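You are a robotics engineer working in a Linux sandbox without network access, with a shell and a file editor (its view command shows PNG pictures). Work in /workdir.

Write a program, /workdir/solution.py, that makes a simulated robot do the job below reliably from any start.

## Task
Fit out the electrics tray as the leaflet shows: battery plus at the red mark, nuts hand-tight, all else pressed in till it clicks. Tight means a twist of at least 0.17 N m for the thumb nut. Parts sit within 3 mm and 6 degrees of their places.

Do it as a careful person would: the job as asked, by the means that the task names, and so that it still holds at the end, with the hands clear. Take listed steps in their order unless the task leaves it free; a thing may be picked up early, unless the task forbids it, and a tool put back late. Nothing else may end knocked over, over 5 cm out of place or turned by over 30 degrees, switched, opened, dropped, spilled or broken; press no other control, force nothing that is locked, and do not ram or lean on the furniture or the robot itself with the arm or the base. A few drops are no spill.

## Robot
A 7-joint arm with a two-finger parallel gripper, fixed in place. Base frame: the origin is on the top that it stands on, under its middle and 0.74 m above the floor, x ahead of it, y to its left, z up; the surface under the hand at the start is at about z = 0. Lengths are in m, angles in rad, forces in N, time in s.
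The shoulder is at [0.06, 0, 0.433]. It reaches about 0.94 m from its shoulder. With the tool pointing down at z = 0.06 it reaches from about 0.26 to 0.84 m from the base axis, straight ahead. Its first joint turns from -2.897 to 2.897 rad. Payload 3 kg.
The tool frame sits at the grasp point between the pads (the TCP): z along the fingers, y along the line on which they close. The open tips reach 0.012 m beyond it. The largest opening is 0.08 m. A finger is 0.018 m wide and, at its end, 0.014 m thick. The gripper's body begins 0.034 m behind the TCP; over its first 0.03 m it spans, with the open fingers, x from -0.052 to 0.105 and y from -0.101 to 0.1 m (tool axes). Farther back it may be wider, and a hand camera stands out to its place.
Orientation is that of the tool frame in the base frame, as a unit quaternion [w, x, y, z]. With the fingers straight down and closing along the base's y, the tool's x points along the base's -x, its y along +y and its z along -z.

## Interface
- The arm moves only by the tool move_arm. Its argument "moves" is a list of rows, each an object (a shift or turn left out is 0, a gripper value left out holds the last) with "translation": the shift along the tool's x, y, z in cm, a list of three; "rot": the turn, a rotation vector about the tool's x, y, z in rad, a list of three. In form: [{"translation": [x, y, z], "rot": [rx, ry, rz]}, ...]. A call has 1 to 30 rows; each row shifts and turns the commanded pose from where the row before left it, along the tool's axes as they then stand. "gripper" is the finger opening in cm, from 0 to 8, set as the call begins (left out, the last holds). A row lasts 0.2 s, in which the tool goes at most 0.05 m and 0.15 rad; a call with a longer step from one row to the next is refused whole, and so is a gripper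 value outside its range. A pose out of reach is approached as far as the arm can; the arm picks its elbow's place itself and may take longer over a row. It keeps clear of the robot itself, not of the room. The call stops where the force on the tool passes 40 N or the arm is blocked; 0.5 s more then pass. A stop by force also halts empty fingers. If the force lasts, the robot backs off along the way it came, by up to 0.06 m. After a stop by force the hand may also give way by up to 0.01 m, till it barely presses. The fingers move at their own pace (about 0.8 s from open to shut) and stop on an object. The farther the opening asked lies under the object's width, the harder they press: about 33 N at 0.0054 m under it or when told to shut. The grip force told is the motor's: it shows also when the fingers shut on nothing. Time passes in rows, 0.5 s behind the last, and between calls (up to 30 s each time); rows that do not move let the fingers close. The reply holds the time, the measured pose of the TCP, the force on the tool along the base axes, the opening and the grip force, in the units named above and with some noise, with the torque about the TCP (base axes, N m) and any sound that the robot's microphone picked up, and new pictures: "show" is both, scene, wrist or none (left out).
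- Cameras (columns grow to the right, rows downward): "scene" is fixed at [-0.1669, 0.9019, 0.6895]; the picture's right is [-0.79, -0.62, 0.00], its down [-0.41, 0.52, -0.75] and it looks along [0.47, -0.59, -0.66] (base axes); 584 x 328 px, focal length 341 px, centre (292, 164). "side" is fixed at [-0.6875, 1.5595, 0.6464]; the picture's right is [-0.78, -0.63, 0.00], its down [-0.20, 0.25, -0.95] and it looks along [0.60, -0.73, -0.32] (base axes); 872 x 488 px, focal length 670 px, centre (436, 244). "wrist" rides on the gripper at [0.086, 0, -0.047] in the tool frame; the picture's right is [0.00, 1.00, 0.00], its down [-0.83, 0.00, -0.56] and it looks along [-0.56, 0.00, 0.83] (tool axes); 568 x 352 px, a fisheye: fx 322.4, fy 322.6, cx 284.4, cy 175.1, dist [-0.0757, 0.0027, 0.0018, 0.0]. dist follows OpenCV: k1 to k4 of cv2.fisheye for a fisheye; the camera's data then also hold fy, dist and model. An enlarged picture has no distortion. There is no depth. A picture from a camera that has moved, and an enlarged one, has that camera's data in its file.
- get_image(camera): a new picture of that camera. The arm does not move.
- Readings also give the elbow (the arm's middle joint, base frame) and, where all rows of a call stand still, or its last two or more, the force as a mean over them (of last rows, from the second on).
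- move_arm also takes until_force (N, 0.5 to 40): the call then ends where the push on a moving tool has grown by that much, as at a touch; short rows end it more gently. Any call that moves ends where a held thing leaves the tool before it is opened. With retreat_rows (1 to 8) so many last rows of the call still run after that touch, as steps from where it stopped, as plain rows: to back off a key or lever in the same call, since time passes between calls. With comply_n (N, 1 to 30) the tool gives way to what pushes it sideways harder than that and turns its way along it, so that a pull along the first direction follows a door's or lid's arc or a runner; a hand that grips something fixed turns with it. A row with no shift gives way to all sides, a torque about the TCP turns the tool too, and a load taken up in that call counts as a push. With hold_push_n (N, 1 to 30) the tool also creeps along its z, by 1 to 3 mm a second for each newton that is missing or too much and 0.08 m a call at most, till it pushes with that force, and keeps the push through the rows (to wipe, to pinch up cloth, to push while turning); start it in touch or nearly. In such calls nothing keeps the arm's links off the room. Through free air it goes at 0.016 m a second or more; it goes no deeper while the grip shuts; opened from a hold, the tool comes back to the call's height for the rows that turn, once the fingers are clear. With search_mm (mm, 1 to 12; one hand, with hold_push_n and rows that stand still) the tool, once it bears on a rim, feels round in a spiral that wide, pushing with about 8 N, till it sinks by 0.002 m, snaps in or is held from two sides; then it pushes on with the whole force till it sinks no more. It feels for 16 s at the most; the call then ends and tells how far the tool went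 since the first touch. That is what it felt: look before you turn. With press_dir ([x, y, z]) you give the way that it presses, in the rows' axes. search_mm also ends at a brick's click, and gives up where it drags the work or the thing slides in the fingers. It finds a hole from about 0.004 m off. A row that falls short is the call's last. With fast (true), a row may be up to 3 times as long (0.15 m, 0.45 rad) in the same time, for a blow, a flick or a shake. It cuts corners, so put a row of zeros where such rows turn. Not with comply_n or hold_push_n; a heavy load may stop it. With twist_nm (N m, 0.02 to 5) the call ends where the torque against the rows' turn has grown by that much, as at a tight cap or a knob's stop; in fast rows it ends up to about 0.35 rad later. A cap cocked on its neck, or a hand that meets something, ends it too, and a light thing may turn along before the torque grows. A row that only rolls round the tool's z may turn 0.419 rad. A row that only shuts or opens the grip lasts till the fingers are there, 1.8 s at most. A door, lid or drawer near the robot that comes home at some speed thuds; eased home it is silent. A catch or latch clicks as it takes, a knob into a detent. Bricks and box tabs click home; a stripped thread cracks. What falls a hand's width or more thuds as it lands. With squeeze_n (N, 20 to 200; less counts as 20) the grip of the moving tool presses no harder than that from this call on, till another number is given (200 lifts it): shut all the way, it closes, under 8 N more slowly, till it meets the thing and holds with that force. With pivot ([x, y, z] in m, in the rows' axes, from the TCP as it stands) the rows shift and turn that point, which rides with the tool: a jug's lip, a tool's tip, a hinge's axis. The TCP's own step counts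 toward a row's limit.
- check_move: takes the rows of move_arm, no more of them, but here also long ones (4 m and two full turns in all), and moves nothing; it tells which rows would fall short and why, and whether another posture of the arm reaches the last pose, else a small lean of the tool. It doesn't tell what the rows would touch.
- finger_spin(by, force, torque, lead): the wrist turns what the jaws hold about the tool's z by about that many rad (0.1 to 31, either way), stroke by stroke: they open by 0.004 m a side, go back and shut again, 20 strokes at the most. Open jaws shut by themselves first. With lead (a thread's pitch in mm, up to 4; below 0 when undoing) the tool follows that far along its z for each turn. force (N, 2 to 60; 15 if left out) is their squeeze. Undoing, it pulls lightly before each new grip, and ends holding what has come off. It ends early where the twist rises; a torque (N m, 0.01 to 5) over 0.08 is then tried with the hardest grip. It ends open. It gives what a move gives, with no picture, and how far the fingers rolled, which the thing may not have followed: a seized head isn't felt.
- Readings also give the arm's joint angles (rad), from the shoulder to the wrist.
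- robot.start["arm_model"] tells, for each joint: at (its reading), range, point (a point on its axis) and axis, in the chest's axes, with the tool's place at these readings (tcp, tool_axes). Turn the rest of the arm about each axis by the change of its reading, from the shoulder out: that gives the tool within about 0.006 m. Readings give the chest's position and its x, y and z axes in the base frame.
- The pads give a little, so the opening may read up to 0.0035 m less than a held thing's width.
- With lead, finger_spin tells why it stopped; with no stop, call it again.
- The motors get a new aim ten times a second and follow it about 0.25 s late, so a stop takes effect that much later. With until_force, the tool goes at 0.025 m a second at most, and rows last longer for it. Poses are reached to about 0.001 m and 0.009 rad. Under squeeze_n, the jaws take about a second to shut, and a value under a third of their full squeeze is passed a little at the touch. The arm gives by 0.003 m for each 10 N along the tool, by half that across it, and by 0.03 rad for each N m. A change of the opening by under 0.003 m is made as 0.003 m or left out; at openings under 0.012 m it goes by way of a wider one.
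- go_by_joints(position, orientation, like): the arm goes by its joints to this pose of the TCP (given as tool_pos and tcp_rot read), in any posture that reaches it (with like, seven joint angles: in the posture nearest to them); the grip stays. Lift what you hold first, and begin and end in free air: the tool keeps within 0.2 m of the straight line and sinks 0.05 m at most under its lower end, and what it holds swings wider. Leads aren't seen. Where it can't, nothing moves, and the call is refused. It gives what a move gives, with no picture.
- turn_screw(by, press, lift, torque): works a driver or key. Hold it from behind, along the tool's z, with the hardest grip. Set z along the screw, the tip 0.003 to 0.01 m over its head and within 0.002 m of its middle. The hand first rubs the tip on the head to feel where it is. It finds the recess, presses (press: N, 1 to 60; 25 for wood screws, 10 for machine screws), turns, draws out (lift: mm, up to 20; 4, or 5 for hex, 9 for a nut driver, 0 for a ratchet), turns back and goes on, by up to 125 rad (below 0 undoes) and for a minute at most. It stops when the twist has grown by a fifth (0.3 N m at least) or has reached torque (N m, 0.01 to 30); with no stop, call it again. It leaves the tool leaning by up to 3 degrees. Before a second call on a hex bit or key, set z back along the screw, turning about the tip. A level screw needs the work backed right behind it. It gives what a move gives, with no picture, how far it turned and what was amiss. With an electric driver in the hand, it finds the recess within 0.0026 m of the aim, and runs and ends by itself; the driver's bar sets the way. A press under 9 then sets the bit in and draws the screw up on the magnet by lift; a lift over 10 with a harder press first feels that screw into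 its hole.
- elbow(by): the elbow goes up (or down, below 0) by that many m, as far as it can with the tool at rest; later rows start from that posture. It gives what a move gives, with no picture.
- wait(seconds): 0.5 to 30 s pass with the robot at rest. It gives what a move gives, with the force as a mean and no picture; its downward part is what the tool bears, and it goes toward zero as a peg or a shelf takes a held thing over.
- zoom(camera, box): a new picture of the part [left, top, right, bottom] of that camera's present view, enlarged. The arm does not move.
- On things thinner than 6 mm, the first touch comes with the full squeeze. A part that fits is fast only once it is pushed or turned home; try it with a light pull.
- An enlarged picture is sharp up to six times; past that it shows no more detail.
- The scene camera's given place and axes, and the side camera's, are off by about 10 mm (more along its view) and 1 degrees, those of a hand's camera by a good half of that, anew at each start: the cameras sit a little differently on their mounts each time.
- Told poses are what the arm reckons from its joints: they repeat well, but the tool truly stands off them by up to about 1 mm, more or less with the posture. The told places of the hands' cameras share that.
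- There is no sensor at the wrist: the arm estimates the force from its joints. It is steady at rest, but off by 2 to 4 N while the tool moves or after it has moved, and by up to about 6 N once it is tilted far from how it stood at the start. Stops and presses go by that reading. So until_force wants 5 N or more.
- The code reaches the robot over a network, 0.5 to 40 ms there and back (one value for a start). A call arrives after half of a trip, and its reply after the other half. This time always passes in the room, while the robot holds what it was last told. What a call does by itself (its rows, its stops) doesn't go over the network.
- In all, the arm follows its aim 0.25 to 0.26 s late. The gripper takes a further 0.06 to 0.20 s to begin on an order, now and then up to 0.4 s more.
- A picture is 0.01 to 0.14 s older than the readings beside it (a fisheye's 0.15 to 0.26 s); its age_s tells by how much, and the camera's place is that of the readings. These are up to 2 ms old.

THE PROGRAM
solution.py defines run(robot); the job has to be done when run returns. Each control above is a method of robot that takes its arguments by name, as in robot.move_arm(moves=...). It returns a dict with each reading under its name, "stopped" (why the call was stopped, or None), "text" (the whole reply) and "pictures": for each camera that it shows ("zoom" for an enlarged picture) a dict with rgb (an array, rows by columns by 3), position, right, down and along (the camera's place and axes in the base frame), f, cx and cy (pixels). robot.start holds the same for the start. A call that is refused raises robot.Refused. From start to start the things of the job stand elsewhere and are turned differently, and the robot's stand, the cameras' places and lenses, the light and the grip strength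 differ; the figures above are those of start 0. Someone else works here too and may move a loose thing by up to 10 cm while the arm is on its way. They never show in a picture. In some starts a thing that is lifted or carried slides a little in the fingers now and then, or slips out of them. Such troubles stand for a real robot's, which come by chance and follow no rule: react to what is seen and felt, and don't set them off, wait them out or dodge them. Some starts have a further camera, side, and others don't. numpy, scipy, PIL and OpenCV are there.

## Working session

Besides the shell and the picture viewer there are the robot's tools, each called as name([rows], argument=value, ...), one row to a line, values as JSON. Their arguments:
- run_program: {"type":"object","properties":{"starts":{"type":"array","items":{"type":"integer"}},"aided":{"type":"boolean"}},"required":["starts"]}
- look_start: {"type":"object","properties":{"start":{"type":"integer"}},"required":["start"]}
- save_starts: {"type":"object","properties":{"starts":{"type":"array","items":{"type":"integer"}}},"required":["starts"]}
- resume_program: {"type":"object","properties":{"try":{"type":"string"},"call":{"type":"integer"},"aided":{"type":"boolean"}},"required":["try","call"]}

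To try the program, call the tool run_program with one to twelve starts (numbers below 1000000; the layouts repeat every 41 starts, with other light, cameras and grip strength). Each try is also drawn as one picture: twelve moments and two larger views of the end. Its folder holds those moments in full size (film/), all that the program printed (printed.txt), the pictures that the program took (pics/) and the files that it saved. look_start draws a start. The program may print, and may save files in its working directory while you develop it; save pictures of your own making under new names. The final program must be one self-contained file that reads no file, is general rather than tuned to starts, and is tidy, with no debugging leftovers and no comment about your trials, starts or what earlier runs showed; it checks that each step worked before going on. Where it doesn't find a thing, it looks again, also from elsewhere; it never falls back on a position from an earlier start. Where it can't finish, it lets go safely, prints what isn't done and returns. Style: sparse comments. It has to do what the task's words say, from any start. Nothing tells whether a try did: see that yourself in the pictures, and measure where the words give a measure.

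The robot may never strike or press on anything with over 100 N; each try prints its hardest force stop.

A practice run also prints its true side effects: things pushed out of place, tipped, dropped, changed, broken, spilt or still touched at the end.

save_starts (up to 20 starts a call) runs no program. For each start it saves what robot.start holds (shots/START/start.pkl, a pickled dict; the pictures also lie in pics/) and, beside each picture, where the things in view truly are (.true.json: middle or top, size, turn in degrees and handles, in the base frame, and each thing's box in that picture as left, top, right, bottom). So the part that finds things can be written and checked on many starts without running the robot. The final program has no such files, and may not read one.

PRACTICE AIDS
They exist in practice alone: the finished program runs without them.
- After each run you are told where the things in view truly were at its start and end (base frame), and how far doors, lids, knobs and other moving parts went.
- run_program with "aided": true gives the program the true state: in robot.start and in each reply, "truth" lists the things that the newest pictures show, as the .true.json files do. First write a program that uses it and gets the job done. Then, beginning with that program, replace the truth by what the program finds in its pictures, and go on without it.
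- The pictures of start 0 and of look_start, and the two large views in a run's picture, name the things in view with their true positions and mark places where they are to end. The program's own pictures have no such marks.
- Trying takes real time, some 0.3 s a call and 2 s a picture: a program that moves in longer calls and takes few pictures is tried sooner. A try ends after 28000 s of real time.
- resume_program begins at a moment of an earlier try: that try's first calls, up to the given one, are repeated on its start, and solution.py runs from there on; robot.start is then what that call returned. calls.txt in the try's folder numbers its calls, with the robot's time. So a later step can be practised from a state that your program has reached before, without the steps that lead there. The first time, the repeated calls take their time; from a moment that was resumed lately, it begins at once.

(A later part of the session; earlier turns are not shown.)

```bash
cd /workdir; cat src/50_station.py; cat dev/spy.py; cat dev/seg.py
```

```text
# ---------------------------------------------------------------- moving about and looking

BERTH = 22.0


class Station:
    """The arm and its camera at the bench."""

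    def __init__(self, robot):
        self.robot = robot
        self.arm = Arm(robot)
        self.joints = self.arm.joints
        self.lens = robot.start['pictures']['wrist']
        self.mount = inv(self.arm.told) @ View([self.lens], None, 0).mount
        self.correction = np.eye(4)
        self.gains = np.ones(3, np.float32)
        self.fixed = self.scenery = STAND
        self.leaflet = LEAFLET_ANYWHERE
        self.loose = Boxes()
        self.load = Boxes()

    def obstacles(self):
        return self.fixed + self.loose

    def arm_clearance(self, q, obstacles=None):
        centres, radii = self.joints.balls(q)
        obstacles = self.obstacles() if obstacles is None else obstacles
        return (obstacles.distance(carry(self.arm.base, centres)).min(-1) - radii).min(-1)

    def posture(self, T, also=(), obstacles=None, margin=12):
        """The easiest clear posture at T from which the other poses can be reached, and its strain."""
        to_base = inv(self.arm.base)
        q = self.joints.postures(to_base @ T)
        strain = self.joints.strain(q)
        for _ in range(5):
            if not len(q) or strain.min() > 3:
                break
            best = strain.argmin()
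            way = [q[best]]
            for other in also:
                way.append(self.joints.follow(way[-1], to_base @ other))
                if way[-1] is None or self.joints.slack(way[-1]) < 0.04:
                    break
            else:
                if self.arm_clearance(np.array(way), obstacles).min() > margin:
                    return way[-1], float(self.joints.strain(np.array(way)).max())
            keep = abs(q - q[best]).max(1) > 0.35
            q, strain = q[keep], strain[keep]
        return None, np.inf

    def gaps(self, q):
        """The room round the hand and round the arm's links in each posture."""
        movers = fingers(self.arm.width, self.arm.width) + HAND + self.load
        T = self.arm.base @ self.joints.forward(q)
        return clearance(movers, T, self.obstacles(), BERTH).min(1), np.minimum(self.arm_clearance(q), BERTH)

    def hazard(self, a, b):
        """The cost of swinging between two postures: for passing close to things, and for carrying a load high."""
        length = abs(b - a).max()
        count = 6 + max(14 * length, norm(self.joints.forward(a) - self.joints.forward(b)).sum() / 25)
        q = a + np.linspace(0, 1, int(count))[:, None] * (b - a)
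        hand, links = self.gaps(q)
        if hand.min() < min(hand[0], hand[-1], 7) - 1.5 or links.min() < min(links[0], links[-1], 14) - 3:
            return np.inf
        p = self.joints.forward(q)[:, :3, 3]
        chord = np.linspace(p[0], p[-1], 20)
        if norm(p[:, None] - chord).min(1).max() > 170 or p[:, 2].min() < chord[:, 2].min() - 40:
            return np.inf
        due = np.minimum(hand[0] + 0.15 * norm(p - p[0]), hand[-1] + 0.15 * norm(p - p[-1]))
        height = bool(len(self.load.h)) * max(p[:, 2].mean() - 80, 0)
        return 0.5 * (np.minimum(due, BERTH) - hand - 1).clip(0).max() + length * height / 100

    def raised(self, q, height):
        T = self.arm.base @ self.joints.forward(q)
        if T[2, 3] >= height:
            return q
        outward = unit((T[:3, 3] - self.arm.base[:3, 3]) * (1, 1, 0))
        for out in (0, 50, 110, -60):
            up = self.joints.follow(q, inv(self.arm.base) @ shifted(T, UP * (height - T[2, 3]) + outward * out))
            if up is not None and self.joints.slack(up) > 0.02:
                return up
        return q

    def aside(self, q):
        """The nearest posture level with q from which the hand can rise."""
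        for far, heading in [(0, 0), *grid((30, 60, 100, 150), around(8))]:
            side = self.joints.follow(q, shifted(self.joints.forward(q), far * rot(2, heading)[:, 0]))
            if side is not None and self.joints.slack(side) > 0.02:
                if self.hazard(q, side) + self.hazard(side, self.raised(side, 150)) < np.inf:
                    return side
        return q

    def stopovers(self, ends):
        ends = [*map(self.aside, ends), ends.mean(0)]
        stops = [self.raised(end, height) for end in ends for height in (0, 115, 150, 200, 280, 380)]
        for end, (shoulder, elbow) in itertools.product(ends, ((0, 2.1), (-0.45, 2.4))):
            stops += [np.r_[end[0], shoulder, 0, elbow, end[4:]], np.r_[end[0], shoulder, 0, elbow, 0, 1.1, end[6]]]
        stops = np.unique(stops, axis=0)
        return stops[np.minimum(*self.gaps(stops)) > 5]

    def above(self, q):
        """The posture straight over q, as little higher as gives the hand room to swing, and how much higher it is."""
        ways, lifts = [q], (0, 10, 22, 36, 52, 70)
        for lift in lifts[1:]:
            up = self.joints.follow(ways[-1], shifted(self.joints.forward(q), UP * lift))
            if up is None or self.joints.slack(up) < 0.04:
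                break
            ways.append(up)
        room = np.minimum(*self.gaps(np.array(ways)))
        best = np.where(np.cumprod(room > min(room[0], 4) - 0.5), np.minimum(room, 10), -np.inf).argmax()
        return ways[best], lifts[best]

    def route(self, q, barred):
        """The postures on the way to q, which is as low as is safe and has none of the barred legs."""
        stops = np.array([self.arm.q, q])
        if barred or self.hazard(*stops) > 0.8:
            stops = np.r_[stops, self.stopovers(stops)]
        costs = abs(stops[:, None] - stops).max(-1) + 0.5
        for leg in barred:
            costs[np.ix_(*[abs(stops - end).max(1) < 0.2 for end in leg])] = np.inf
        known = set()
        while True:
            before = dijkstra(np.where(costs < np.inf, costs, 0), indices=0, return_predecessors=True)[1]
            if before[1] < 0:
                raise Trouble('there is no clear way to a place')
            way = [1]
            while way[0] != 0:
                way.insert(0, before[way[0]])
            legs = [leg for leg in zip(way, way[1:]) if leg not in known]
            if not legs:
                return stops[way[1:]]
            for i, j in legs:
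                costs[i, j] += self.hazard(stops[i], stops[j])
                known.add((i, j))

    def travel(self, T, q):
        """Goes through free air to T, which the posture q reaches."""
        rise, (q, lift), barred = self.above(self.arm.q)[1], self.above(q), []
        if rise:
            self.arm.nudge(UP * rise, 15)
        while len(barred) < 25:
            way = self.route(q, barred)
            for left, stop in zip(range(len(way))[::-1], way):
                if not self.arm.swing(stop, None if left else shifted(T, UP * lift)):
                    barred.append((self.arm.q, stop))
                    break
            else:
                if not lift or self.arm.line(T, 12):
                    return
                break
        raise Trouble('the arm found no way to a place')

    def camera(self, T):
        return T @ self.mount @ self.correction

    def zoom(self, boxes):
        self.arm.rest()
        pictures = [self.robot.zoom(camera='wrist', box=box)['pictures']['zoom'] for box in boxes]
        return self.register(View(pictures, self.arm.told, self.arm.width))

    def register(self, view):
        view.T = self.arm.base @ view.mount @ self.correction
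        view.gains = self.gains
        view.blockers = fingers(view.opening, view.opening).at(self.arm.base @ view.told)
        return view

    def shoot(self, points, grain=0.5):
        """A view that takes in the points, with pixels of at most about grain mm."""
        p = carry(inv(self.camera(self.arm.T)), points)
        xy = np.clip(p[:, :2] / np.maximum(p[:, 2:], 10), (-0.7, -0.58), (0.7, 0.5))
        lo, extent = xy.min(0), np.maximum(np.ptp(xy, axis=0), 0.05)
        counts = np.ceil(extent / (540 * grain / max(p[:, 2].mean(), 40)))
        half = max(0.525 * (extent / counts).max(), 0.14)
        boxes = []
        for tile in grid(*map(range, counts.astype(int))):
            corners = lo + extent * (tile + 0.5) / counts + half * grid((-1, 1), (-1, 1))
            theta = np.arctan(norm(corners))
            radius = theta * (1 + self.lens['dist'][0] * theta ** 2) * self.lens['f']
            uv = unit(corners) * radius[:, None] + (self.lens['cx'], self.lens['cy'])
            u, v = np.clip(uv, 0, self.lens['rgb'].shape[1::-1]).round().T
            boxes.append([int(u[:2].max()), int(v[::2].max()), int(u[2:].min()), int(v[1::2].min())])
        view = self.zoom(boxes)
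        view.middle = np.mean(points, 0)
        return view

    def relate(self, view, blockers=Boxes()):
        """Sets the view right by the bench's edges in it; returns the correction."""
        patch = Patch(view, view.middle, 600, 'bright', blockers=blockers)
        near, far = (fit(BENCH, [patch], np.eye(4), [spread, spread, 0.8] + [0.002] * 3, reaches, view.middle)
                     for spread, reaches in ((0.8, (2, 1.5, 1, 0.7)), (3, (5, 3.5, 2, 1.2, 0.7))))
        drift = inv(far if support(BENCH, [patch], far)[0] > 1.2 * support(BENCH, [patch], near)[0] + 25 else near)
        view.T, view.blockers = drift @ view.T, view.blockers.at(drift)
        return drift

    def viewpoint(self, target, distance, bearing, slant=0.55, freedom=0.8):
        """A clear pose from which the camera sees the target from about this bearing and slant."""
        turn, lower, above, far = grid(steps(freedom, 0.2), (0, -0.15, 0.2), (0.15, 0, 0.3), (1, 1.25, 1.55, 2)).T
        R = tool(bearing + turn + PI, 0.6 - slant - lower - above)
        sight = (rot(2, bearing + turn) @ rot(1, slant + lower))[:, :, 2]
        eyes = target + sight * (distance * far)[:, None]
        T = pose(eyes - R @ self.mount[:3, 3], R)
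        cost = abs(turn) + 1.5 * abs(lower) + 2 * abs(above - 0.15) + 1.5 * (far - 1)
        obstacles = self.obstacles()
        movers = fingers(self.arm.width, self.arm.width) + HAND + self.load
        cost += 9 * (clearance(movers, T, obstacles, 25).min(1) < 25)
        cost += 2 * obstacles.hide(target + sight * 22, eyes)
        best = (8, None, None)
        for i in np.argsort(cost):
            if cost[i] >= best[0]:
                break
            q, strain = self.posture(T[i], margin=25)
            best = min(best, (cost[i] + strain, T[i], q), key=lambda item: item[0])
        if best[1] is None:
            raise Trouble('no place to look from')
        return best[1:]

    def find_tray(self):
        def overlook(azimuth):
            T = pose(rot(2, azimuth) @ (390, 0, 400), tool(azimuth, 0.45))
            self.travel(T, self.posture(T)[0])

        if self.arm.T[2, 3] < 330:
            self.arm.nudge(UP * (330 - self.arm.T[2, 3]))
        for azimuth in (0.2, 0.9, -0.6, -1.4, 1.6):
            overlook(azimuth)
            for T in tray_candidates(self.zoom([[0, 0, *self.lens['rgb'].shape[1::-1]]])):
                if 250 < norm(T[:2, 3]) < 700 and T[0, 3] > 0:
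                    overlook(np.arctan2(T[1, 3], T[0, 3]))
                    T, share = tray_in(self.shoot(carry(T, TRAY_CORNERS), 1), T)
                    if share > 0.4:
                        return self.set_board(T)
        raise Trouble('the tray was not found')

    def set_board(self, T):
        """T is the board's pose in the robot's frame."""
        middle = carry(T, [TRAY_MIDDLE])[0]
        R = rot(2, np.arctan2(T[1, 0], T[0, 0]))
        self.arm.base = inv(pose((middle - R @ TRAY_MIDDLE) * (1, 1, 0), R))
        self.nominal = self.arm.base
        self.furnish(self.leaflet)

    def furnish(self, leaflet):
        self.leaflet, stand = leaflet, STAND.at(self.nominal)
        self.scenery = stand if leaflet is LEAFLET_ANYWHERE else stand + leaflet
        self.furniture = FITTINGS + ROOM + leaflet + stand
        self.fixed = GROUND + self.furniture

    def survey(self, turn=0.0):
        """Views of the whole bench, from both sides."""
        views = []
        for x, bearing in ((-330, 0), (-330, PI), (0, PI), (0, 0), (330, PI), (330, 0)):
            try:
                self.travel(*self.viewpoint(np.array([x, 20.0, 10]), 400, bearing + turn, 0.45))
            except Trouble:
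                continue
            views.append(self.shoot(grid((x - 200, x + 200), (-230, 245), [10]), 0.55))
        return views

    def calibrate(self):
        """Finds the camera's true place on the hand and the board's on the table; returns a survey."""
        views, trays = [], []
        for bearing in (-PI / 2, PI, PI / 2, 0, 2.4, -0.8, 0.8, -2.4):
            aside = rot(2, bearing)[:, 1] * 70 * (-1) ** len(views)
            try:
                self.travel(*self.viewpoint(TRAY_MIDDLE + aside, 280, bearing, 0.45, 0.4))
            except Trouble:
                continue
            view = self.shoot(TRAY_CORNERS)
            T, share = tray_in(view, np.eye(4))
            if share > 0.4:
                views.append(view)
                trays.append(inv(view.T) @ T)
            if len(views) == 4:
                break
        if len(views) < 3:
            raise Trouble('the tray could not be measured')

        def board(x):
            return pose((x[6], x[7], 0), rot(2, x[8]))

        def place(x):
            return inv(self.arm.base @ np.array([view.mount for view in views]) @ moved(np.eye(4), x)) @ board(x)

        def adopt(x):
            self.correction = moved(np.eye(4), x)
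            self.set_board(inv(self.arm.base) @ board(x))
            for view in views:
                self.register(view)
            x[6:] = 0

        spread = np.array([6, 6, 12, 0.015, 0.015, 0.015, 30, 30, 0.1])
        probes = TRAY_MIDDLE + grid((-90, 90), (-50, 50), [0])
        x = np.zeros(9)
        for _ in range(3):
            miss = [carry(place(x + d), probes).ravel() for d in np.r_[[0 * x], np.diag(spread * 1e-3)]]
            J, r = np.transpose(miss[1:] - miss[0]) * 1e3, miss[0] - carry(np.array(trays), probes).ravel()
            x += np.linalg.solve(J.T @ J + np.eye(9), -J.T @ r - x / spread) * spread
        adopt(x)
        self.gains = white_balance(views)
        survey = self.survey()
        views += survey
        patches = [Patch(view, view.middle, 600, 'bright') for view in views]
        adopt(align(BENCH, patches, place, spread, (5, 4, 3, 2, 1.5, 1, 0.7), x))
        self.furnish(leaflet_in(survey))
        return survey

import pickle, time, traceback, sys as _sys
_run = run
def run(robot):
    LOG=open('log.txt','w'); S={'t':0,'n':0,'truth':[],'depth':0,'F':None,'views':[],'t0':time.time(),'cpu':time.process_time()}
    np.set_printoptions(precision=1,suppress=True,linewidth=200)
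    def log(*a):
        LOG.write('%4d %4.0f %s%s\n'%(S['n'],S['t'],' '*S['depth'],' '.join(str(x) for x in a))); LOG.flush()
    known=('t:','tool_pos','tcp_rot','ft_force','wrist_torque','grip_width','finger_force','joint angles','elbow','chest position','chest axes','joints allow','mean force','stops so far')
    class R:
        Refused=robot.Refused; start=robot.start
        def __getattr__(s,k):
            f=getattr(robot,k)
            def g(**kw):
                try: r=f(**kw)
                except robot.Refused as e: log('!refused',k,str(e)[:150],*([np.round(S['F'].arm.q,2).tolist(),np.round(kw['like'],2).tolist()] if 'like' in kw else [])); raise
                S['n']+=1
                S['t']=r.get('t',S['t'])
                if r.get('truth'): S['truth']=r['truth']
                if k in('move_arm','go_by_joints','finger_spin'):
                    ex=[l[:130] for l in r['text'].split('\n') if l and not l.startswith(known)]
                    F=S['F']
                    if ex and F: log('.',k[:4],(F.arm.base@np.r_[np.array(r['tool_pos'])*1000,1])[:3],'F',np.array(r['ft_force']),'w%.1f'%(r['grip_width']*1000),[e.replace('the force on the tool changed by as much as was asked','UF').split('; the')[0] for e in ex])
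                return r
            return g
    SHORT={'scooter battery':'battery','hold-down bar':'bar','five amp fuse':'5 A fuse','ten amp fuse':'10 A fuse','fifteen amp fuse':'15 A fuse','twenty amp fuse':'20 A fuse','thirty amp fuse':'30 A fuse','thumb nut':'thumb nut','terminal cap':'cap','square relay':'relay','ignition unit':'ignition unit','finned regulator':'regulator','round flasher':'flasher','fuse cover':'fuse cover'}
    def mid(kind,T): return carry(T,[(kind.corners.min(0)+kind.corners.max(0))/2])[0]
    def tru(kind,T):
        F=S['F']; ts=[t for t in S['truth'] if SHORT.get(t['name'])==kind.name.replace('red ','').replace('black ','')]
        if not ts or T is None: return ''
        B=getattr(F,'true_base',None)
        if B is None:
            b=inv(F.nominal); a=np.round(np.arctan2(b[1,0],b[0,0])/(PI/4))*PI/4
            c=min([(285,280),(235,380),(470,68),(285,380),(285,180),(400,-4),(380,-235),(380,-285),(435,103)],key=lambda c:norm(b[:2,3]-c))
            B=F.true_base=inv(pose((*c,0),rot(2,a)))
        m=mid(kind,T); cs=[carry(B,[np.array(t['centre'])*1000])[0] for t in ts]; i=int(np.argmin(norm(np.array(cs)-m)))
        return 'ERR%s tilt %d/%d'%(m-cs[i],np.degrees(angle_between(T[:3,2],UP)),ts[i]['tilt'])
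    def show(x):
        if isinstance(x,Part): return '<%s %s>'%(x.kind.name,None if x.T is None else mid(x.kind,x.T))
        if isinstance(x,Seat): return '[%s %d]'%(x.kind.name,x.T[0,3])
        if isinstance(x,Find): return 'Find(%s z%s %.2f %s) %s'%(mid(x.kind,x.T),x.T[:3,2].round(2).tolist(),x.share,'R' if x.resting else 'free',tru(x.kind,x.T))
        if isinstance(x,Plan):
            if x.cost==np.inf and not hasattr(x,'end'): return 'Plan(none)'
            d=x.__dict__; return 'Plan(%.1f %s)'%(x.cost,' '.join([d['part'].kind.name if 'part' in d else '','P='+show(d['P']) if 'P' in d else '','push%s'%d['push'] if d.get('push') is not None else 'drag->'+show(d['path'][-1]) if d.get('path') is not None else ('%s%d^%.0f'%(type(d['goal']).__name__,d['goal'].T[0,3],d['end'][2,3]-d['goal'].T[2,3]) if d.get('goal') else 'floor'),'w%.0f'%d['width'] if 'width' in d else '','' if d.get('flush',True) else 'SKEW']))
        if isinstance(x,np.ndarray) and x.shape==(4,4): return '%s/y%d,t%d'%(x[:3,3],np.degrees(np.arctan2(x[1,1],x[0,1]))-90,np.degrees(np.arccos(np.clip(-x[2,2],-1,1)))*np.sign(x[2,0]+1e-9))
        if isinstance(x,(float,np.floating)): return '%.2f'%x
        if isinstance(x,(tuple,)): return '('+','.join(show(y) for y in x)+')'
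        if isinstance(x,(list,View,Boxes)): return '_'
        return str(x)
    def wrap(cls,name,before=True):
        f=getattr(cls,name)
        def g(self,*a,**k):
            args=' '.join(show(x) for x in a); t0=time.process_time()
            if before: log(name,args)
            S['depth']+=1
            try: r=f(self,*a,**k)
            except Exception as e: S['depth']-=1; log('!'+name,type(e).__name__,e); raise
            S['depth']-=1; dt=time.process_time()-t0
            if not before or r is not None: log(('=' if before else name+' '+args+' ='),show(r),'(%.0fs cpu)'%dt if dt>3 and not before else '')
            return r
        setattr(cls,name,g)
    for n in 'pick insert park set_down press screw push slide inspect hunt finish recover release review pry'.split(): wrap(Fitter,n)
    for n in 'next_step descend drive locate ending free_spot helper_for make_way clearing'.split(): wrap(Fitter,n,False)
    wrap(Fitter,'play',False)
    def world(F): return [(p.kind.name,p.T,bool(p.seat),p.sure) for p in F.parts]
    _look=Fitter.look; _hand=Fitter.in_hand; _sighted=Fitter.sighted; _seek=Fitter.seek; _zoom=Fitter.zoom
    def zoom(self,boxes):
        v=_zoom(self,boxes); v.id=len(S['views']); S['views'].append([v,None]); S['views'][-1][1]=dict(n=S['n'],world=world(self),tool=self.arm.T,truth=S['truth'],q=self.arm.q)
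        if v.id>14:
            old=S['views'][v.id-14]; old[0]=pack(old[0])
        return v
    def pack(v):
        if isinstance(v,dict): return v
        d=dict(v.__dict__); d['rgb']=cv2.imencode('.jpg',v.rgb,[1,95,cv2.IMWRITE_JPEG_SAMPLING_FACTOR,cv2.IMWRITE_JPEG_SAMPLING_FACTOR_444])[1]; d['valid']=cv2.imencode('.png',v.valid)[1]; d['blockers']=(v.blockers.T,v.blockers.h); return d
    def look(self,*a,**k):
        v=_look(self,*a,**k); d=self.arm.base@inv(self.nominal); m=v.middle
        S['views'][v.id][1].update(tool=self.arm.T,held=self.held and (self.held.kind.name,self.held.G))
        log('view',v.id,v.rgb.shape[:2],'drift',carry(d,[m])[0]-m,'tool',show(self.arm.T)); return v
    _print=print; seen=set()
    def print2(*a):
        t=' '.join(map(str,a))
        if t not in seen and (len(seen)<6 or 'Setback' not in t): _print(t)
        seen.add(t)
    globals()['print']=print2
    def in_hand(self,view,part,loose=False):
        G=part.G; G2,share=_hand(self,view,part,loose); k=part.kind; D=inv(G2)@G
        S['views'][view.id][1]['G2']=G2
        log('in_hand %.2f'%share,'shift',k.middle(inv(G2))-k.middle(inv(G)),'turn',np.degrees(spin_of(D[:3,:3])),'w%.1f'%self.arm.width,tru(k,self.arm.T@inv(G2))); return G2,share
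    def sighted(self,part,views=None,lifts=(0,)):
        T=part.T; S['last']=None; r=_sighted(self,part,views,lifts); f=S['last']
        if f: S['views'][-1][1]['find']=(part.kind.name,f.T)
        log('sighted',part.kind.name if views else '',r,show(f),'HIDDEN' if f and f.hidden else '','moved %.1f'%difference(part.kind,f.T,T) if f else ''); return r
    _refine=refine; _search=search
    def refine2(*a,**k):
        S['last']=_refine(*a,**k); return S['last']
    def search2(*a,**k):
        S['note']=_search(*a,**k); return S['note']
    globals().update(refine=refine2,search=search2)
    def seek(self,part,views,region):
        t0=time.process_time(); S['note']=None; _seek(self,part,views,region); log('seek',part.kind.name,show(S['note']).split('ERR')[0],'%.0fs'%(time.process_time()-t0))
    Fitter.look=look; Fitter.in_hand=in_hand; Fitter.sighted=sighted; Fitter.seek=seek; Fitter.zoom=zoom
    _init=Fitter.__init__
    def init(self,r): _init(self,r); S['F']=self
    Fitter.__init__=init
    _adv=Fitter.advance
    def advance(self,seat):
        if seat is not S.get('seat'): log('######',show(seat)); S['seat']=seat
        st={k:v for k,v in self.__dict__.items() if k in('mount','correction','gains','nominal','lens')}
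        st.update(leaflet=(self.leaflet.T,self.leaflet.h),world=world(self),n=S['n'],base=self.arm.base,start={k:robot.start[k] for k in('arm_model','chest position') if k in robot.start},held=self.held and (self.parts.index(self.held),self.held.G),seats=[self.parts.index(s.part) if s.part else None for s in sum(self.steps,[])],q=self.arm.q,moves=[p.moves for p in self.parts])
        S.setdefault('states',[]).append(st)
        if time.time()-S['t0']>globals().get('LIMIT',4000): raise KeyboardInterrupt
        return _adv(self,seat)
    Fitter.advance=advance
    if 'STATE' in globals():
        st=STATE; S['n']=st['call']
        R.start={**st['start'],**robot.start,'pictures':{'wrist':st['lens']}}
        def prepare(F):
            for k in('mount','correction','gains','nominal'): setattr(F,k,st[k])
            F.arm.base=F.nominal; F.furnish(Boxes(*st["leaflet"]) if "leaflet" in st else LEAFLET.at(pose((0,229,3)))); F.arm.base=st['base']
            for p,(name,T,seated,sure) in zip(F.parts,st['world']): p.T=T; p.sure=sure; p.last=None if T is None else p.kind.middle(T)
            for s,i in zip(sum(F.steps,[]),st['seats']):
                if i is not None: s.part=F.parts[i]; s.part.seat=s
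            if st['held']: F.held=F.parts[st['held'][0]]; F.held.G=st['held'][1]; F.held.T=None; F.load=F.held.kind.boxes.at(inv(F.held.G))
            if 'EXPERIMENT' in globals():
                EXPERIMENT(F,log,S); raise KeyboardInterrupt
        Fitter.prepare=prepare
    if 'HOOK' in globals(): HOOK(S,log)
    try: _run(R())
    except KeyboardInterrupt: pass
    except BaseException: log(traceback.format_exc()); print(traceback.format_exc()[-600:])
    finally:
        print('robot %.0f s, real %.0f s, cpu %.0f s, calls %d'%(S['t'],time.time()-S['t0'],time.process_time()-S['cpu'],S['n']))
        pickle.dump(dict(views=[(pack(v),m) for v,m in S['views']],states=S.get('states',[])),open('spy.pkl','wb'))

LIMIT=3200
SEGS=[3]
def HOOK(S,log):
    _l=leaflet
    init=Fitter.__init__
    def init2(self,r):
        init(self,r)
        k=SEGS[int(r.start['pictures']['wrist']['rgb'].sum())%len(SEGS)]
        log('SEGMENT',k); print('SEGMENT',k)
        st=self.steps
        self.steps=[st[:2],st[2:4],st[4:],st,st[2:]][k]
    Fitter.__init__=init2
```

```bash
cd /workdir/dev; export OMP_NUM_THREADS=1 OPENBLAS_NUM_THREADS=1; cat sv.py | head -60; grep -n -i -A14 "regulator" ../runs/047_start136/log.txt | sed -n 1,60p | cut -c1-220
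```

```text
# sv.py run ids... : contact sheet of spy views with overlays
from dims import *
KINDS={k.name:k for k in STOCK}
def spy(run):
    D=pickle.load(open(glob.glob('/workdir/runs/%s/spy.pkl'%run)[0],'rb')); return D
def getview(D,i):
    d,m=D['views'][i]; v=unpack(d); v.blockers=Boxes(*d['blockers']); v.meta=m; return v
if __name__=='__main__':
    D=spy(sys.argv[1]); ims=[]; size=int(os.environ.get('SZ',480)); ov=int(os.environ.get('OV',1))
    for a in sys.argv[2:]:
        i,*rest=a.split(':'); v=getview(D,int(i)); m=v.meta; shapes=[]
        if m.get('find'): shapes.append((KINDS[m['find'][0]].shape,m['find'][1]))
        if 'G2' in m: shapes.append((KINDS[m['held'][0]].shape,m['tool']@inv(m['G2'])))
        if ov>1: shapes.append((BENCH,np.eye(4)))
        if not ov: shapes=[]
        if rest:
            r=list(map(float,rest[0].split(',')))
            c=np.array(r[:3]) if len(r)>1 else carry(shapes[0][1],[(0,0,9)])[0] if shapes else m['tool'][:3,3]
            img=crop(v,c,r[-1],size,shapes)
        else:
            k=size/max(v.rgb.shape[:2]); img=cv2.resize(v.rgb,None,fx=k,fy=k,interpolation=cv2.INTER_AREA)
            for s,T in shapes: draw(img,v,s,T,k=k)
            img=np.pad(img,((0,size-img.shape[0]),(0,size-img.shape[1]),(0,0)))
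        cv2.putText(img,a,(5,18),0,0.6,(255,255,0),2); ims.append(img)
    n=int(os.environ.get('COLS',3)); ims+= [ims[0]*0]*(-len(ims)%n)
    save('a',np.vstack([np.hstack(ims[i:i+n]) for i in range(0,len(ims),n)]))
6:  59   54 seek regulator Find([402.7 131.5  21. ] z[1.0, -0.08, -0.0] 0.65 R)  12s
7-  59   54 seek relay Find([254.7  50.   27.7] z[-0.0, -0.0, 1.0] 0.75 R)  4s
8-  59   54 seek relay Find([ 10.3 128.7  20.3] z[0.96, -0.28, -0.0] 0.80 R)  4s
9-  59   54 seek bar Find([-265.2   40.    21.9] z[0.0, 0.0, 1.0] 0.89 R)  1s
10-  59   54 seek thumb nut Find([-331.   -33.8   16.9] z[-0.0, -0.0, 1.0] 0.82 R)  1s
11-  59   54 seek thumb nut Find([-191.2  -41.    16.2] z[0.0, -0.0, 1.0] 0.71 R)  3s
12-  59   54 seek red cap Find([-294.1  -83.9   17.1] z[0.0, 0.0, 1.0] 0.79 R)  1s
13-  59   54 seek black cap Find([-349.2   92.    16.3] z[-0.0, -0.0, 1.0] 0.78 R)  2s
14-  59   54 seek 30 A fuse Find([310.2 187.6   2.8] z[0.92, 0.39, 0.0] 0.88 R)  1s
15-  59   54 seek 15 A fuse Find([363.6   9.3   9.7] z[0.74, 0.41, -0.54] 0.78 free)  1s
16-  59   54 seek 10 A fuse Find([180.  -10.   18.2] z[0.0, 0.0, 1.0] 0.85 R)  1s
17-  59   54 seek 10 A fuse Find([303.9 -10.   18.7] z[0.0, -0.0, 1.0] 0.78 R)  1s
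18-  59   54 seek 20 A fuse Find([355.6  41.   12. ] z[0.22, -0.98, -0.0] 0.83 R)  1s
19-  59   54 seek 5 A fuse Find([258.5  13.5  11.7] z[-0.67, 0.74, 0.0] 0.85 R)  1s
20-  59   54 ###### [30 A fuse -8]
--
412: 715  985 ###### [regulator 95]
413: 715  985 inspect <regulator [402.7 131.5  21. ]>
414- 719  991  view 90 (568, 568) drift [-0.2 -0.4  0.1] tool [435.4 144.5 135.9]/y-154,t-17
415- 722  994  view 91 (568, 568) drift [-0.7 -0.6 -0.3] tool [433.7 112.5 135.7]/y-218,t-17
416: 722  994  locate <regulator [402.7 131.5  21. ]> _ = Find([401.2 131.3  19.7] z[1.0, -0.07, 0.0] 0.79 free) ERR[-1.1 -0.9 -1.3] tilt 89/90 
417: 722  994 next_step <regulator [401.2 131.3  19.7]> [regulator 95] = Plan(4.5 regulator P=[408.2 130.9  32. ]/y-184,t-37 floor w42 ) 
418: 722  994 pick Plan(4.5 regulator P=[408.2 130.9  32. ]/y-184,t-37 floor w42 )
419- 726  998  view 92 (568, 568) drift [-0.1 -0.8 -0.1] tool [409.1 130.3  84.6]/y-184,t-37
420: 726  998  sighted regulator True Find([400.6 133.2  19.7] z[0.99, -0.17, 0.0] 0.70 R) ERR[-1.7  0.9 -1.3] tilt 89/90  moved 4.2
421- 732 1006  descend [407.5 132.   32. ]/y-189,t-37 [0. 0. 1.] 14.00 = 0.09 
422- 735 1010 = True 
423: 735 1010 set_down [0. 0. 0.]/y0,t180 [regulator 95]
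424: 735 1010  free_spot <regulator None> [0. 0. 0.]/y0,t180 42.00 [406.7 131.4  65.3] [regulator 95] = [440. 180.   0.]/y-22,t180 
425- 739 1016  view 93 (568, 568) drift [-0.4 -0.1  0.2] tool [443.7 192.1  46.5]/y67,t52
426- 739 1016  in_hand 1.39 shift [ 0.4  0.1 -0.6] turn [ 0.4 -1.   0.4] w41.9 ERR[-0.7 -1.3  0.4] tilt 1/2
427- 742 1021  . move [444.8 190.7  25.4] F [ 0.8 -2.1  2. ] w41.9 ['stopped in row 5: UF']
428- 743 1022  . move [444.7 190.8  25.3] F [ 0.9 -2.1  2.2] w41.9 ['stopped in row 3: UF']
429- 744 1023  release [440.  179.8   0. ]/y-22,t180 True
430: 746 1025 next_step <regulator [440.  179.8  19. ]> [regulator 95] = Plan(0.5 regulator P=[440.  179.8  28.7]/y-202,t0 Seat95^0 w42 ) 
431: 746 1025 pick Plan(0.5 regulator P=[440.  179.8  28.7]/y-202,t0 Seat95^0 w42 )
432- 751 1030  view 94 (568, 568) drift [-0.5 -0.6  0.8] tool [440.1 178.9  81.9]/y-202,t0
433: 751 1030  sighted regulator True Find([438.2 179.9  19. ] z[0.0, -0.0, 1.0] 0.89 R) ERR[-1.6 -1.1 -0. ] tilt 0/0  moved 1.9
434- 757 1038  descend [438.2 179.9  28.7]/y-202,t0 [0. 0. 1.] 14.00 = -0.31 
435- 760 1042 = True 
436: 760 1042 insert [ 95. -40.  25.]/y-180,t180 [regulator 95]
437- 764 1047  view 95 (568, 568) drift [ 0.6 -0.2  0.8] tool [ 95.4 -39.1  77.2]/y0,t0
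438- 764 1047  in_hand 1.27 shift [-6.9 -2.3  3.4] turn [-0.2 -3.3 -0. ] w41.9 ERR[ 8.9 -2.4 -3.7] tilt 3/0
439- 770 1053   . move [ 88.7 -37.4  65. ] F [0.  0.1 0. ] w41.9 ['stopped in row 4: UF']
440- 771 1055   . move [ 88.8 -37.5  64.9] F [-3.9 -1.9 10.7] w41.9 ['stopped in row 6: UF']
441: 771 1055  drive [ 88.2 -37.7  57.2]/y0,t3 [regulator 95] = 7.64 
442- 775 1058  view 96 (568, 568) drift [ 0.4 -0.4  0.6] tool [ 87.9 -37.5  80.7]/y0,t3
443- 775 1058  in_hand 1.50 shift [ 0.3  0.4 -0.3] turn [ 0.  -0.3 -0.4] w41.9 ERR[ 8.1 -2.6 -4.2] tilt 0/3
444- 781 1064   . move [ 88.1 -37.7  64.8] F [1.3 0.4 0.3] w41.9 ['stopped in row 4: UF']
445- 782 1065   . move [ 88.1 -37.7  64.8] F [-3.2 -2.2 12.2] w41.9 ['stopped in row 6: UF']
446: 782 1065  drive [ 88.5 -38.1  57. ]/y0,t3 [regulator 95] = 7.87 
447- 783 1074  . move [ 86.5 -43.8  65.2] F [-0.1 -0.7 10.9] w41.9 ['the tool went since the first touch: [-0.0028, 0.0058, 0.0006]']
448- 787 1076  view 97 (568, 568) drift [ 0.6 -0.1  0.8] tool [ 88.3 -37.2  78.7]/y0,t3
449- 787 1076  in_hand 1.52 shift [ 0.  -0.3 -0.2] turn [-0.1 -0.1 -0.1] w41.9 ERR[ 7.7 -1.9 -4. ] tilt 0/3
450- 793 1082   . move [ 87.5 -37.5  65.2] F [ 0.8 -0.8 -0.2] w41.9 ['stopped in row 4: UF']
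451- 794 1083   . move [ 87.5 -37.6  65. ] F [-1.8 -1.7  7.4] w41.9 ['stopped in row 2: UF']
452- 795 1085   . move [ 87.6 -37.5  65.2] F [ 1.7 -0.2 -0.8] w41.9 ['stopped in row 6: UF']
453: 795 1085  drive [ 87.3 -37.8  56.7]/y0,t3 [regulator 95] = 8.48 
454- 799 1088  view 98 (568, 568) drift [ 0.7 -0.2  0.9] tool [ 88.5 -37.8  79.9]/y0,t3
455- 799 1088  in_hand 1.49 shift [0.5 0.2 0.2] turn [-0.1  0.1 -0.1] w41.9 ERR[ 7.4 -2.4 -3.9] tilt 0/3
```

```bash
cd /workdir/dev; export OMP_NUM_THREADS=1 OPENBLAS_NUM_THREADS=1; OV=1 python3 sv.py 047_start136 95; cat ihc.py; cat iht.py
```

```text
# collect in-hand cases
from sv import *
import re
cases=[]
for p in sorted(glob.glob('/workdir/runs/04[0-6]*/spy.pkl')):
    run=p.split('/')[-2]
    if run=='046_start108': continue
    D=spy(run); info={}; last=None
    for l in open(p.replace('spy.pkl','log.txt')):
        m=re.search(r' view (\d+) ',l)
        if m: last=int(m[1])
        m=re.search(r'in_hand ([\d.-]+) shift.* w([\d.]+) ERR\[(.*?)\] tilt (\d+)/(\d+)',l)
        if m: info[last]=(float(m[1]),float(m[2]),np.array(m[3].split(),float),int(m[4]),int(m[5]))
        elif 'in_hand' in l:
            m=re.search(r'in_hand ([\d.-]+) shift.* w([\d.]+)',l); info[last]=(float(m[1]),float(m[2]),None,0,0)
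    for i,(d,m) in enumerate(D['views']):
        if m and 'G2' in m and i in info: cases.append((run,i,d,{k:m[k] for k in('tool','held','G2')},info[i]))
pickle.dump(cases,open('/tmp/ih.pkl','wb')); print(len(cases))
from sv import *
cases=pickle.load(open('/tmp/ih.pkl','rb'))
def new(self, view, part, loose=False, mode=1):
    kind, hand = part.kind, self.arm.T
    held = inv(part.centred)
    size = np.clip(kind.radius / 11.5, 1, 2.3)
    pads = fingers(self.arm.width - 1.2, self.arm.width).at(hand)
    patch = Patch(view, kind.middle(hand @ held), kind.radius + 12 * size, kind.colour, 0.15 * size, pads, kind.accent)
    to_camera = inv(view.T) @ hand
    sight = unit((kind.middle(held) - inv(to_camera)[:3, 3]) * (1, 0, 1))
    axes = np.array([sight, EYE[1], np.cross(sight, EYE[1])])

    pen=[lambda s:0,lambda s:min(0.04*s,0.2),lambda s:0.1*np.tanh(s/2)+0.005*s,lambda s:0.16*np.tanh(s/2),lambda s:0.02*s][mode]
    def attempt(start, reaches=(1.5, 1, 0.6, 0.4)):
        def place(x):
            return moved(start, np.r_[x[:3] @ axes, x[3:]], kind.centre)

        spread = (0.8, 0.8, 0.8, 0.02, 0.04, 0.02)
        found = place(align(kind.shape, [patch], lambda x: [to_camera @ place(x)], spread, np.sqrt(size) * np.array(reaches)))
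        counts = support(kind.shape, [patch], hand @ found), snugness(kind.shape, patch, hand @ found, 0.15 * size)
        slide, turn = norm((kind.middle(found) - kind.middle(held))[::2]), norm(spin_of(found[:3, :3] @ held[:3, :3].T))
        return (sum(good / max(due, 1.5 * kind.radius) for good, due in counts)
                - pen(slide/size) - (0.45 if loose else 1.2) * turn), found

    def best_of_moves(origin, moves):
        return max((attempt(moved(origin, move, kind.centre)) for move in moves), key=lambda item: item[0])
    turns = steps(0.3, 0.15) if loose else [0]
    def polish(found):
        found = best_of_moves(found, [np.r_[size * far * sight, 0, 0, 0] for far in steps(6,1.2)])[1]
        return best_of_moves(found, [(0, y, 0, 0, turn, 0) for y in steps(1.3, 1.3) for turn in steps(0.12, 0.12)])
    if mode==0: score,found=attempt(inv(self.ref))
    else:
        moves=size*grid(steps(6.75,0.75),steps(1.2,1.2)/size,steps(6.75,0.75))@axes
        poses=np.array([moved(held,(0,0,0,0,turn,0),kind.centre) for turn in (steps(0.3,0.1) if loose else steps(0.06,0.06))])
        sc=patch.sweep(kind.shape,hand@poses,moves@hand[:3,:3].T,0.5*size)
        starts=[held]
        for _ in range(9):
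            i,j=np.unravel_index(sc.argmax(),sc.shape); starts.append(shifted(poses[i],moves[j]))
            sc[:,norm((moves-moves[j])@axes.T/(2.5,1.5,1.2))<size]=-1e9
        score,found=max(map(attempt,starts),key=lambda item:item[0])
        score,found=polish(found)
    return (inv(found) if score > 0.55 else part.G), score
class A: pass
class Fk:
    seams=Lookout.seams; play=Lookout.play
def setup(c):
    run,i,d,m,info=c; v=unpack(d); v.blockers=Boxes(*d['blockers']); F=Fk(); F.arm=A(); F.arm.T=m['tool']; F.arm.width=info[1]
    return v,F,Part(KINDS[m['held'][0]])
if __name__=='__main__':
    rng=np.random.default_rng(0); sel=[c for c in cases if (c[4][2] is None or norm(c[4][2])<2.3)]
    fuses=[c for c in sel if 'A fuse' in c[3]['held'][0]]; rest=[c for c in sel if 'A fuse' not in c[3]['held'][0]]
    sel=[fuses[i] for i in rng.permutation(len(fuses))[:150]]+[rest[i] for i in rng.permutation(len(rest))[:110]]
    half=int(sys.argv[1]); out=[]
    for n,c in enumerate(sel):
        a=rng.uniform(0,2*PI); r=rng.uniform(0.4,1)*(rng.random()<0.7); y=rng.choice([-1.3,0,1.3]); t=rng.normal()*0.04*(r>0)
        if n%2!=half: continue
        v,F,p=setup(c); k=p.kind; p.G=c[3]['G2']; ref,s=Lookout.in_hand(F,v,p)
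        if s<1.0 or norm(k.middle(inv(ref))-k.middle(inv(p.G)))>1.2: continue
        mag=r*(6 if k.radius<18 else 15); d=np.array([np.cos(a),0,abs(np.sin(a))])*mag
        p.G=F.ref=ref; G0=inv(moved(inv(p.centred),np.r_[-d+EYE[1]*y,0,t,0],k.centre)); res=[]
        for f in tuple((lambda F,v,p,m=m:new(F,v,p,False,m)) for m in (0,1,2,3,4)):
            p.G=G0; t0=time.time(); G,s2=f(F,v,p); e=inv(G)[:3,3]-inv(ref)[:3,3]; e=F.arm.T[:3,:3]@e
            res.append((norm(e[:2]),abs(e[2]),s2,time.time()-t0))
        out.append((('thick' if c[4][1]<8 else 'wide') if 'A fuse' in k.name else k.name,mag,np.array(res)))
    pickle.dump(out,open('/tmp/iht%d.pkl'%half,'wb'))
```

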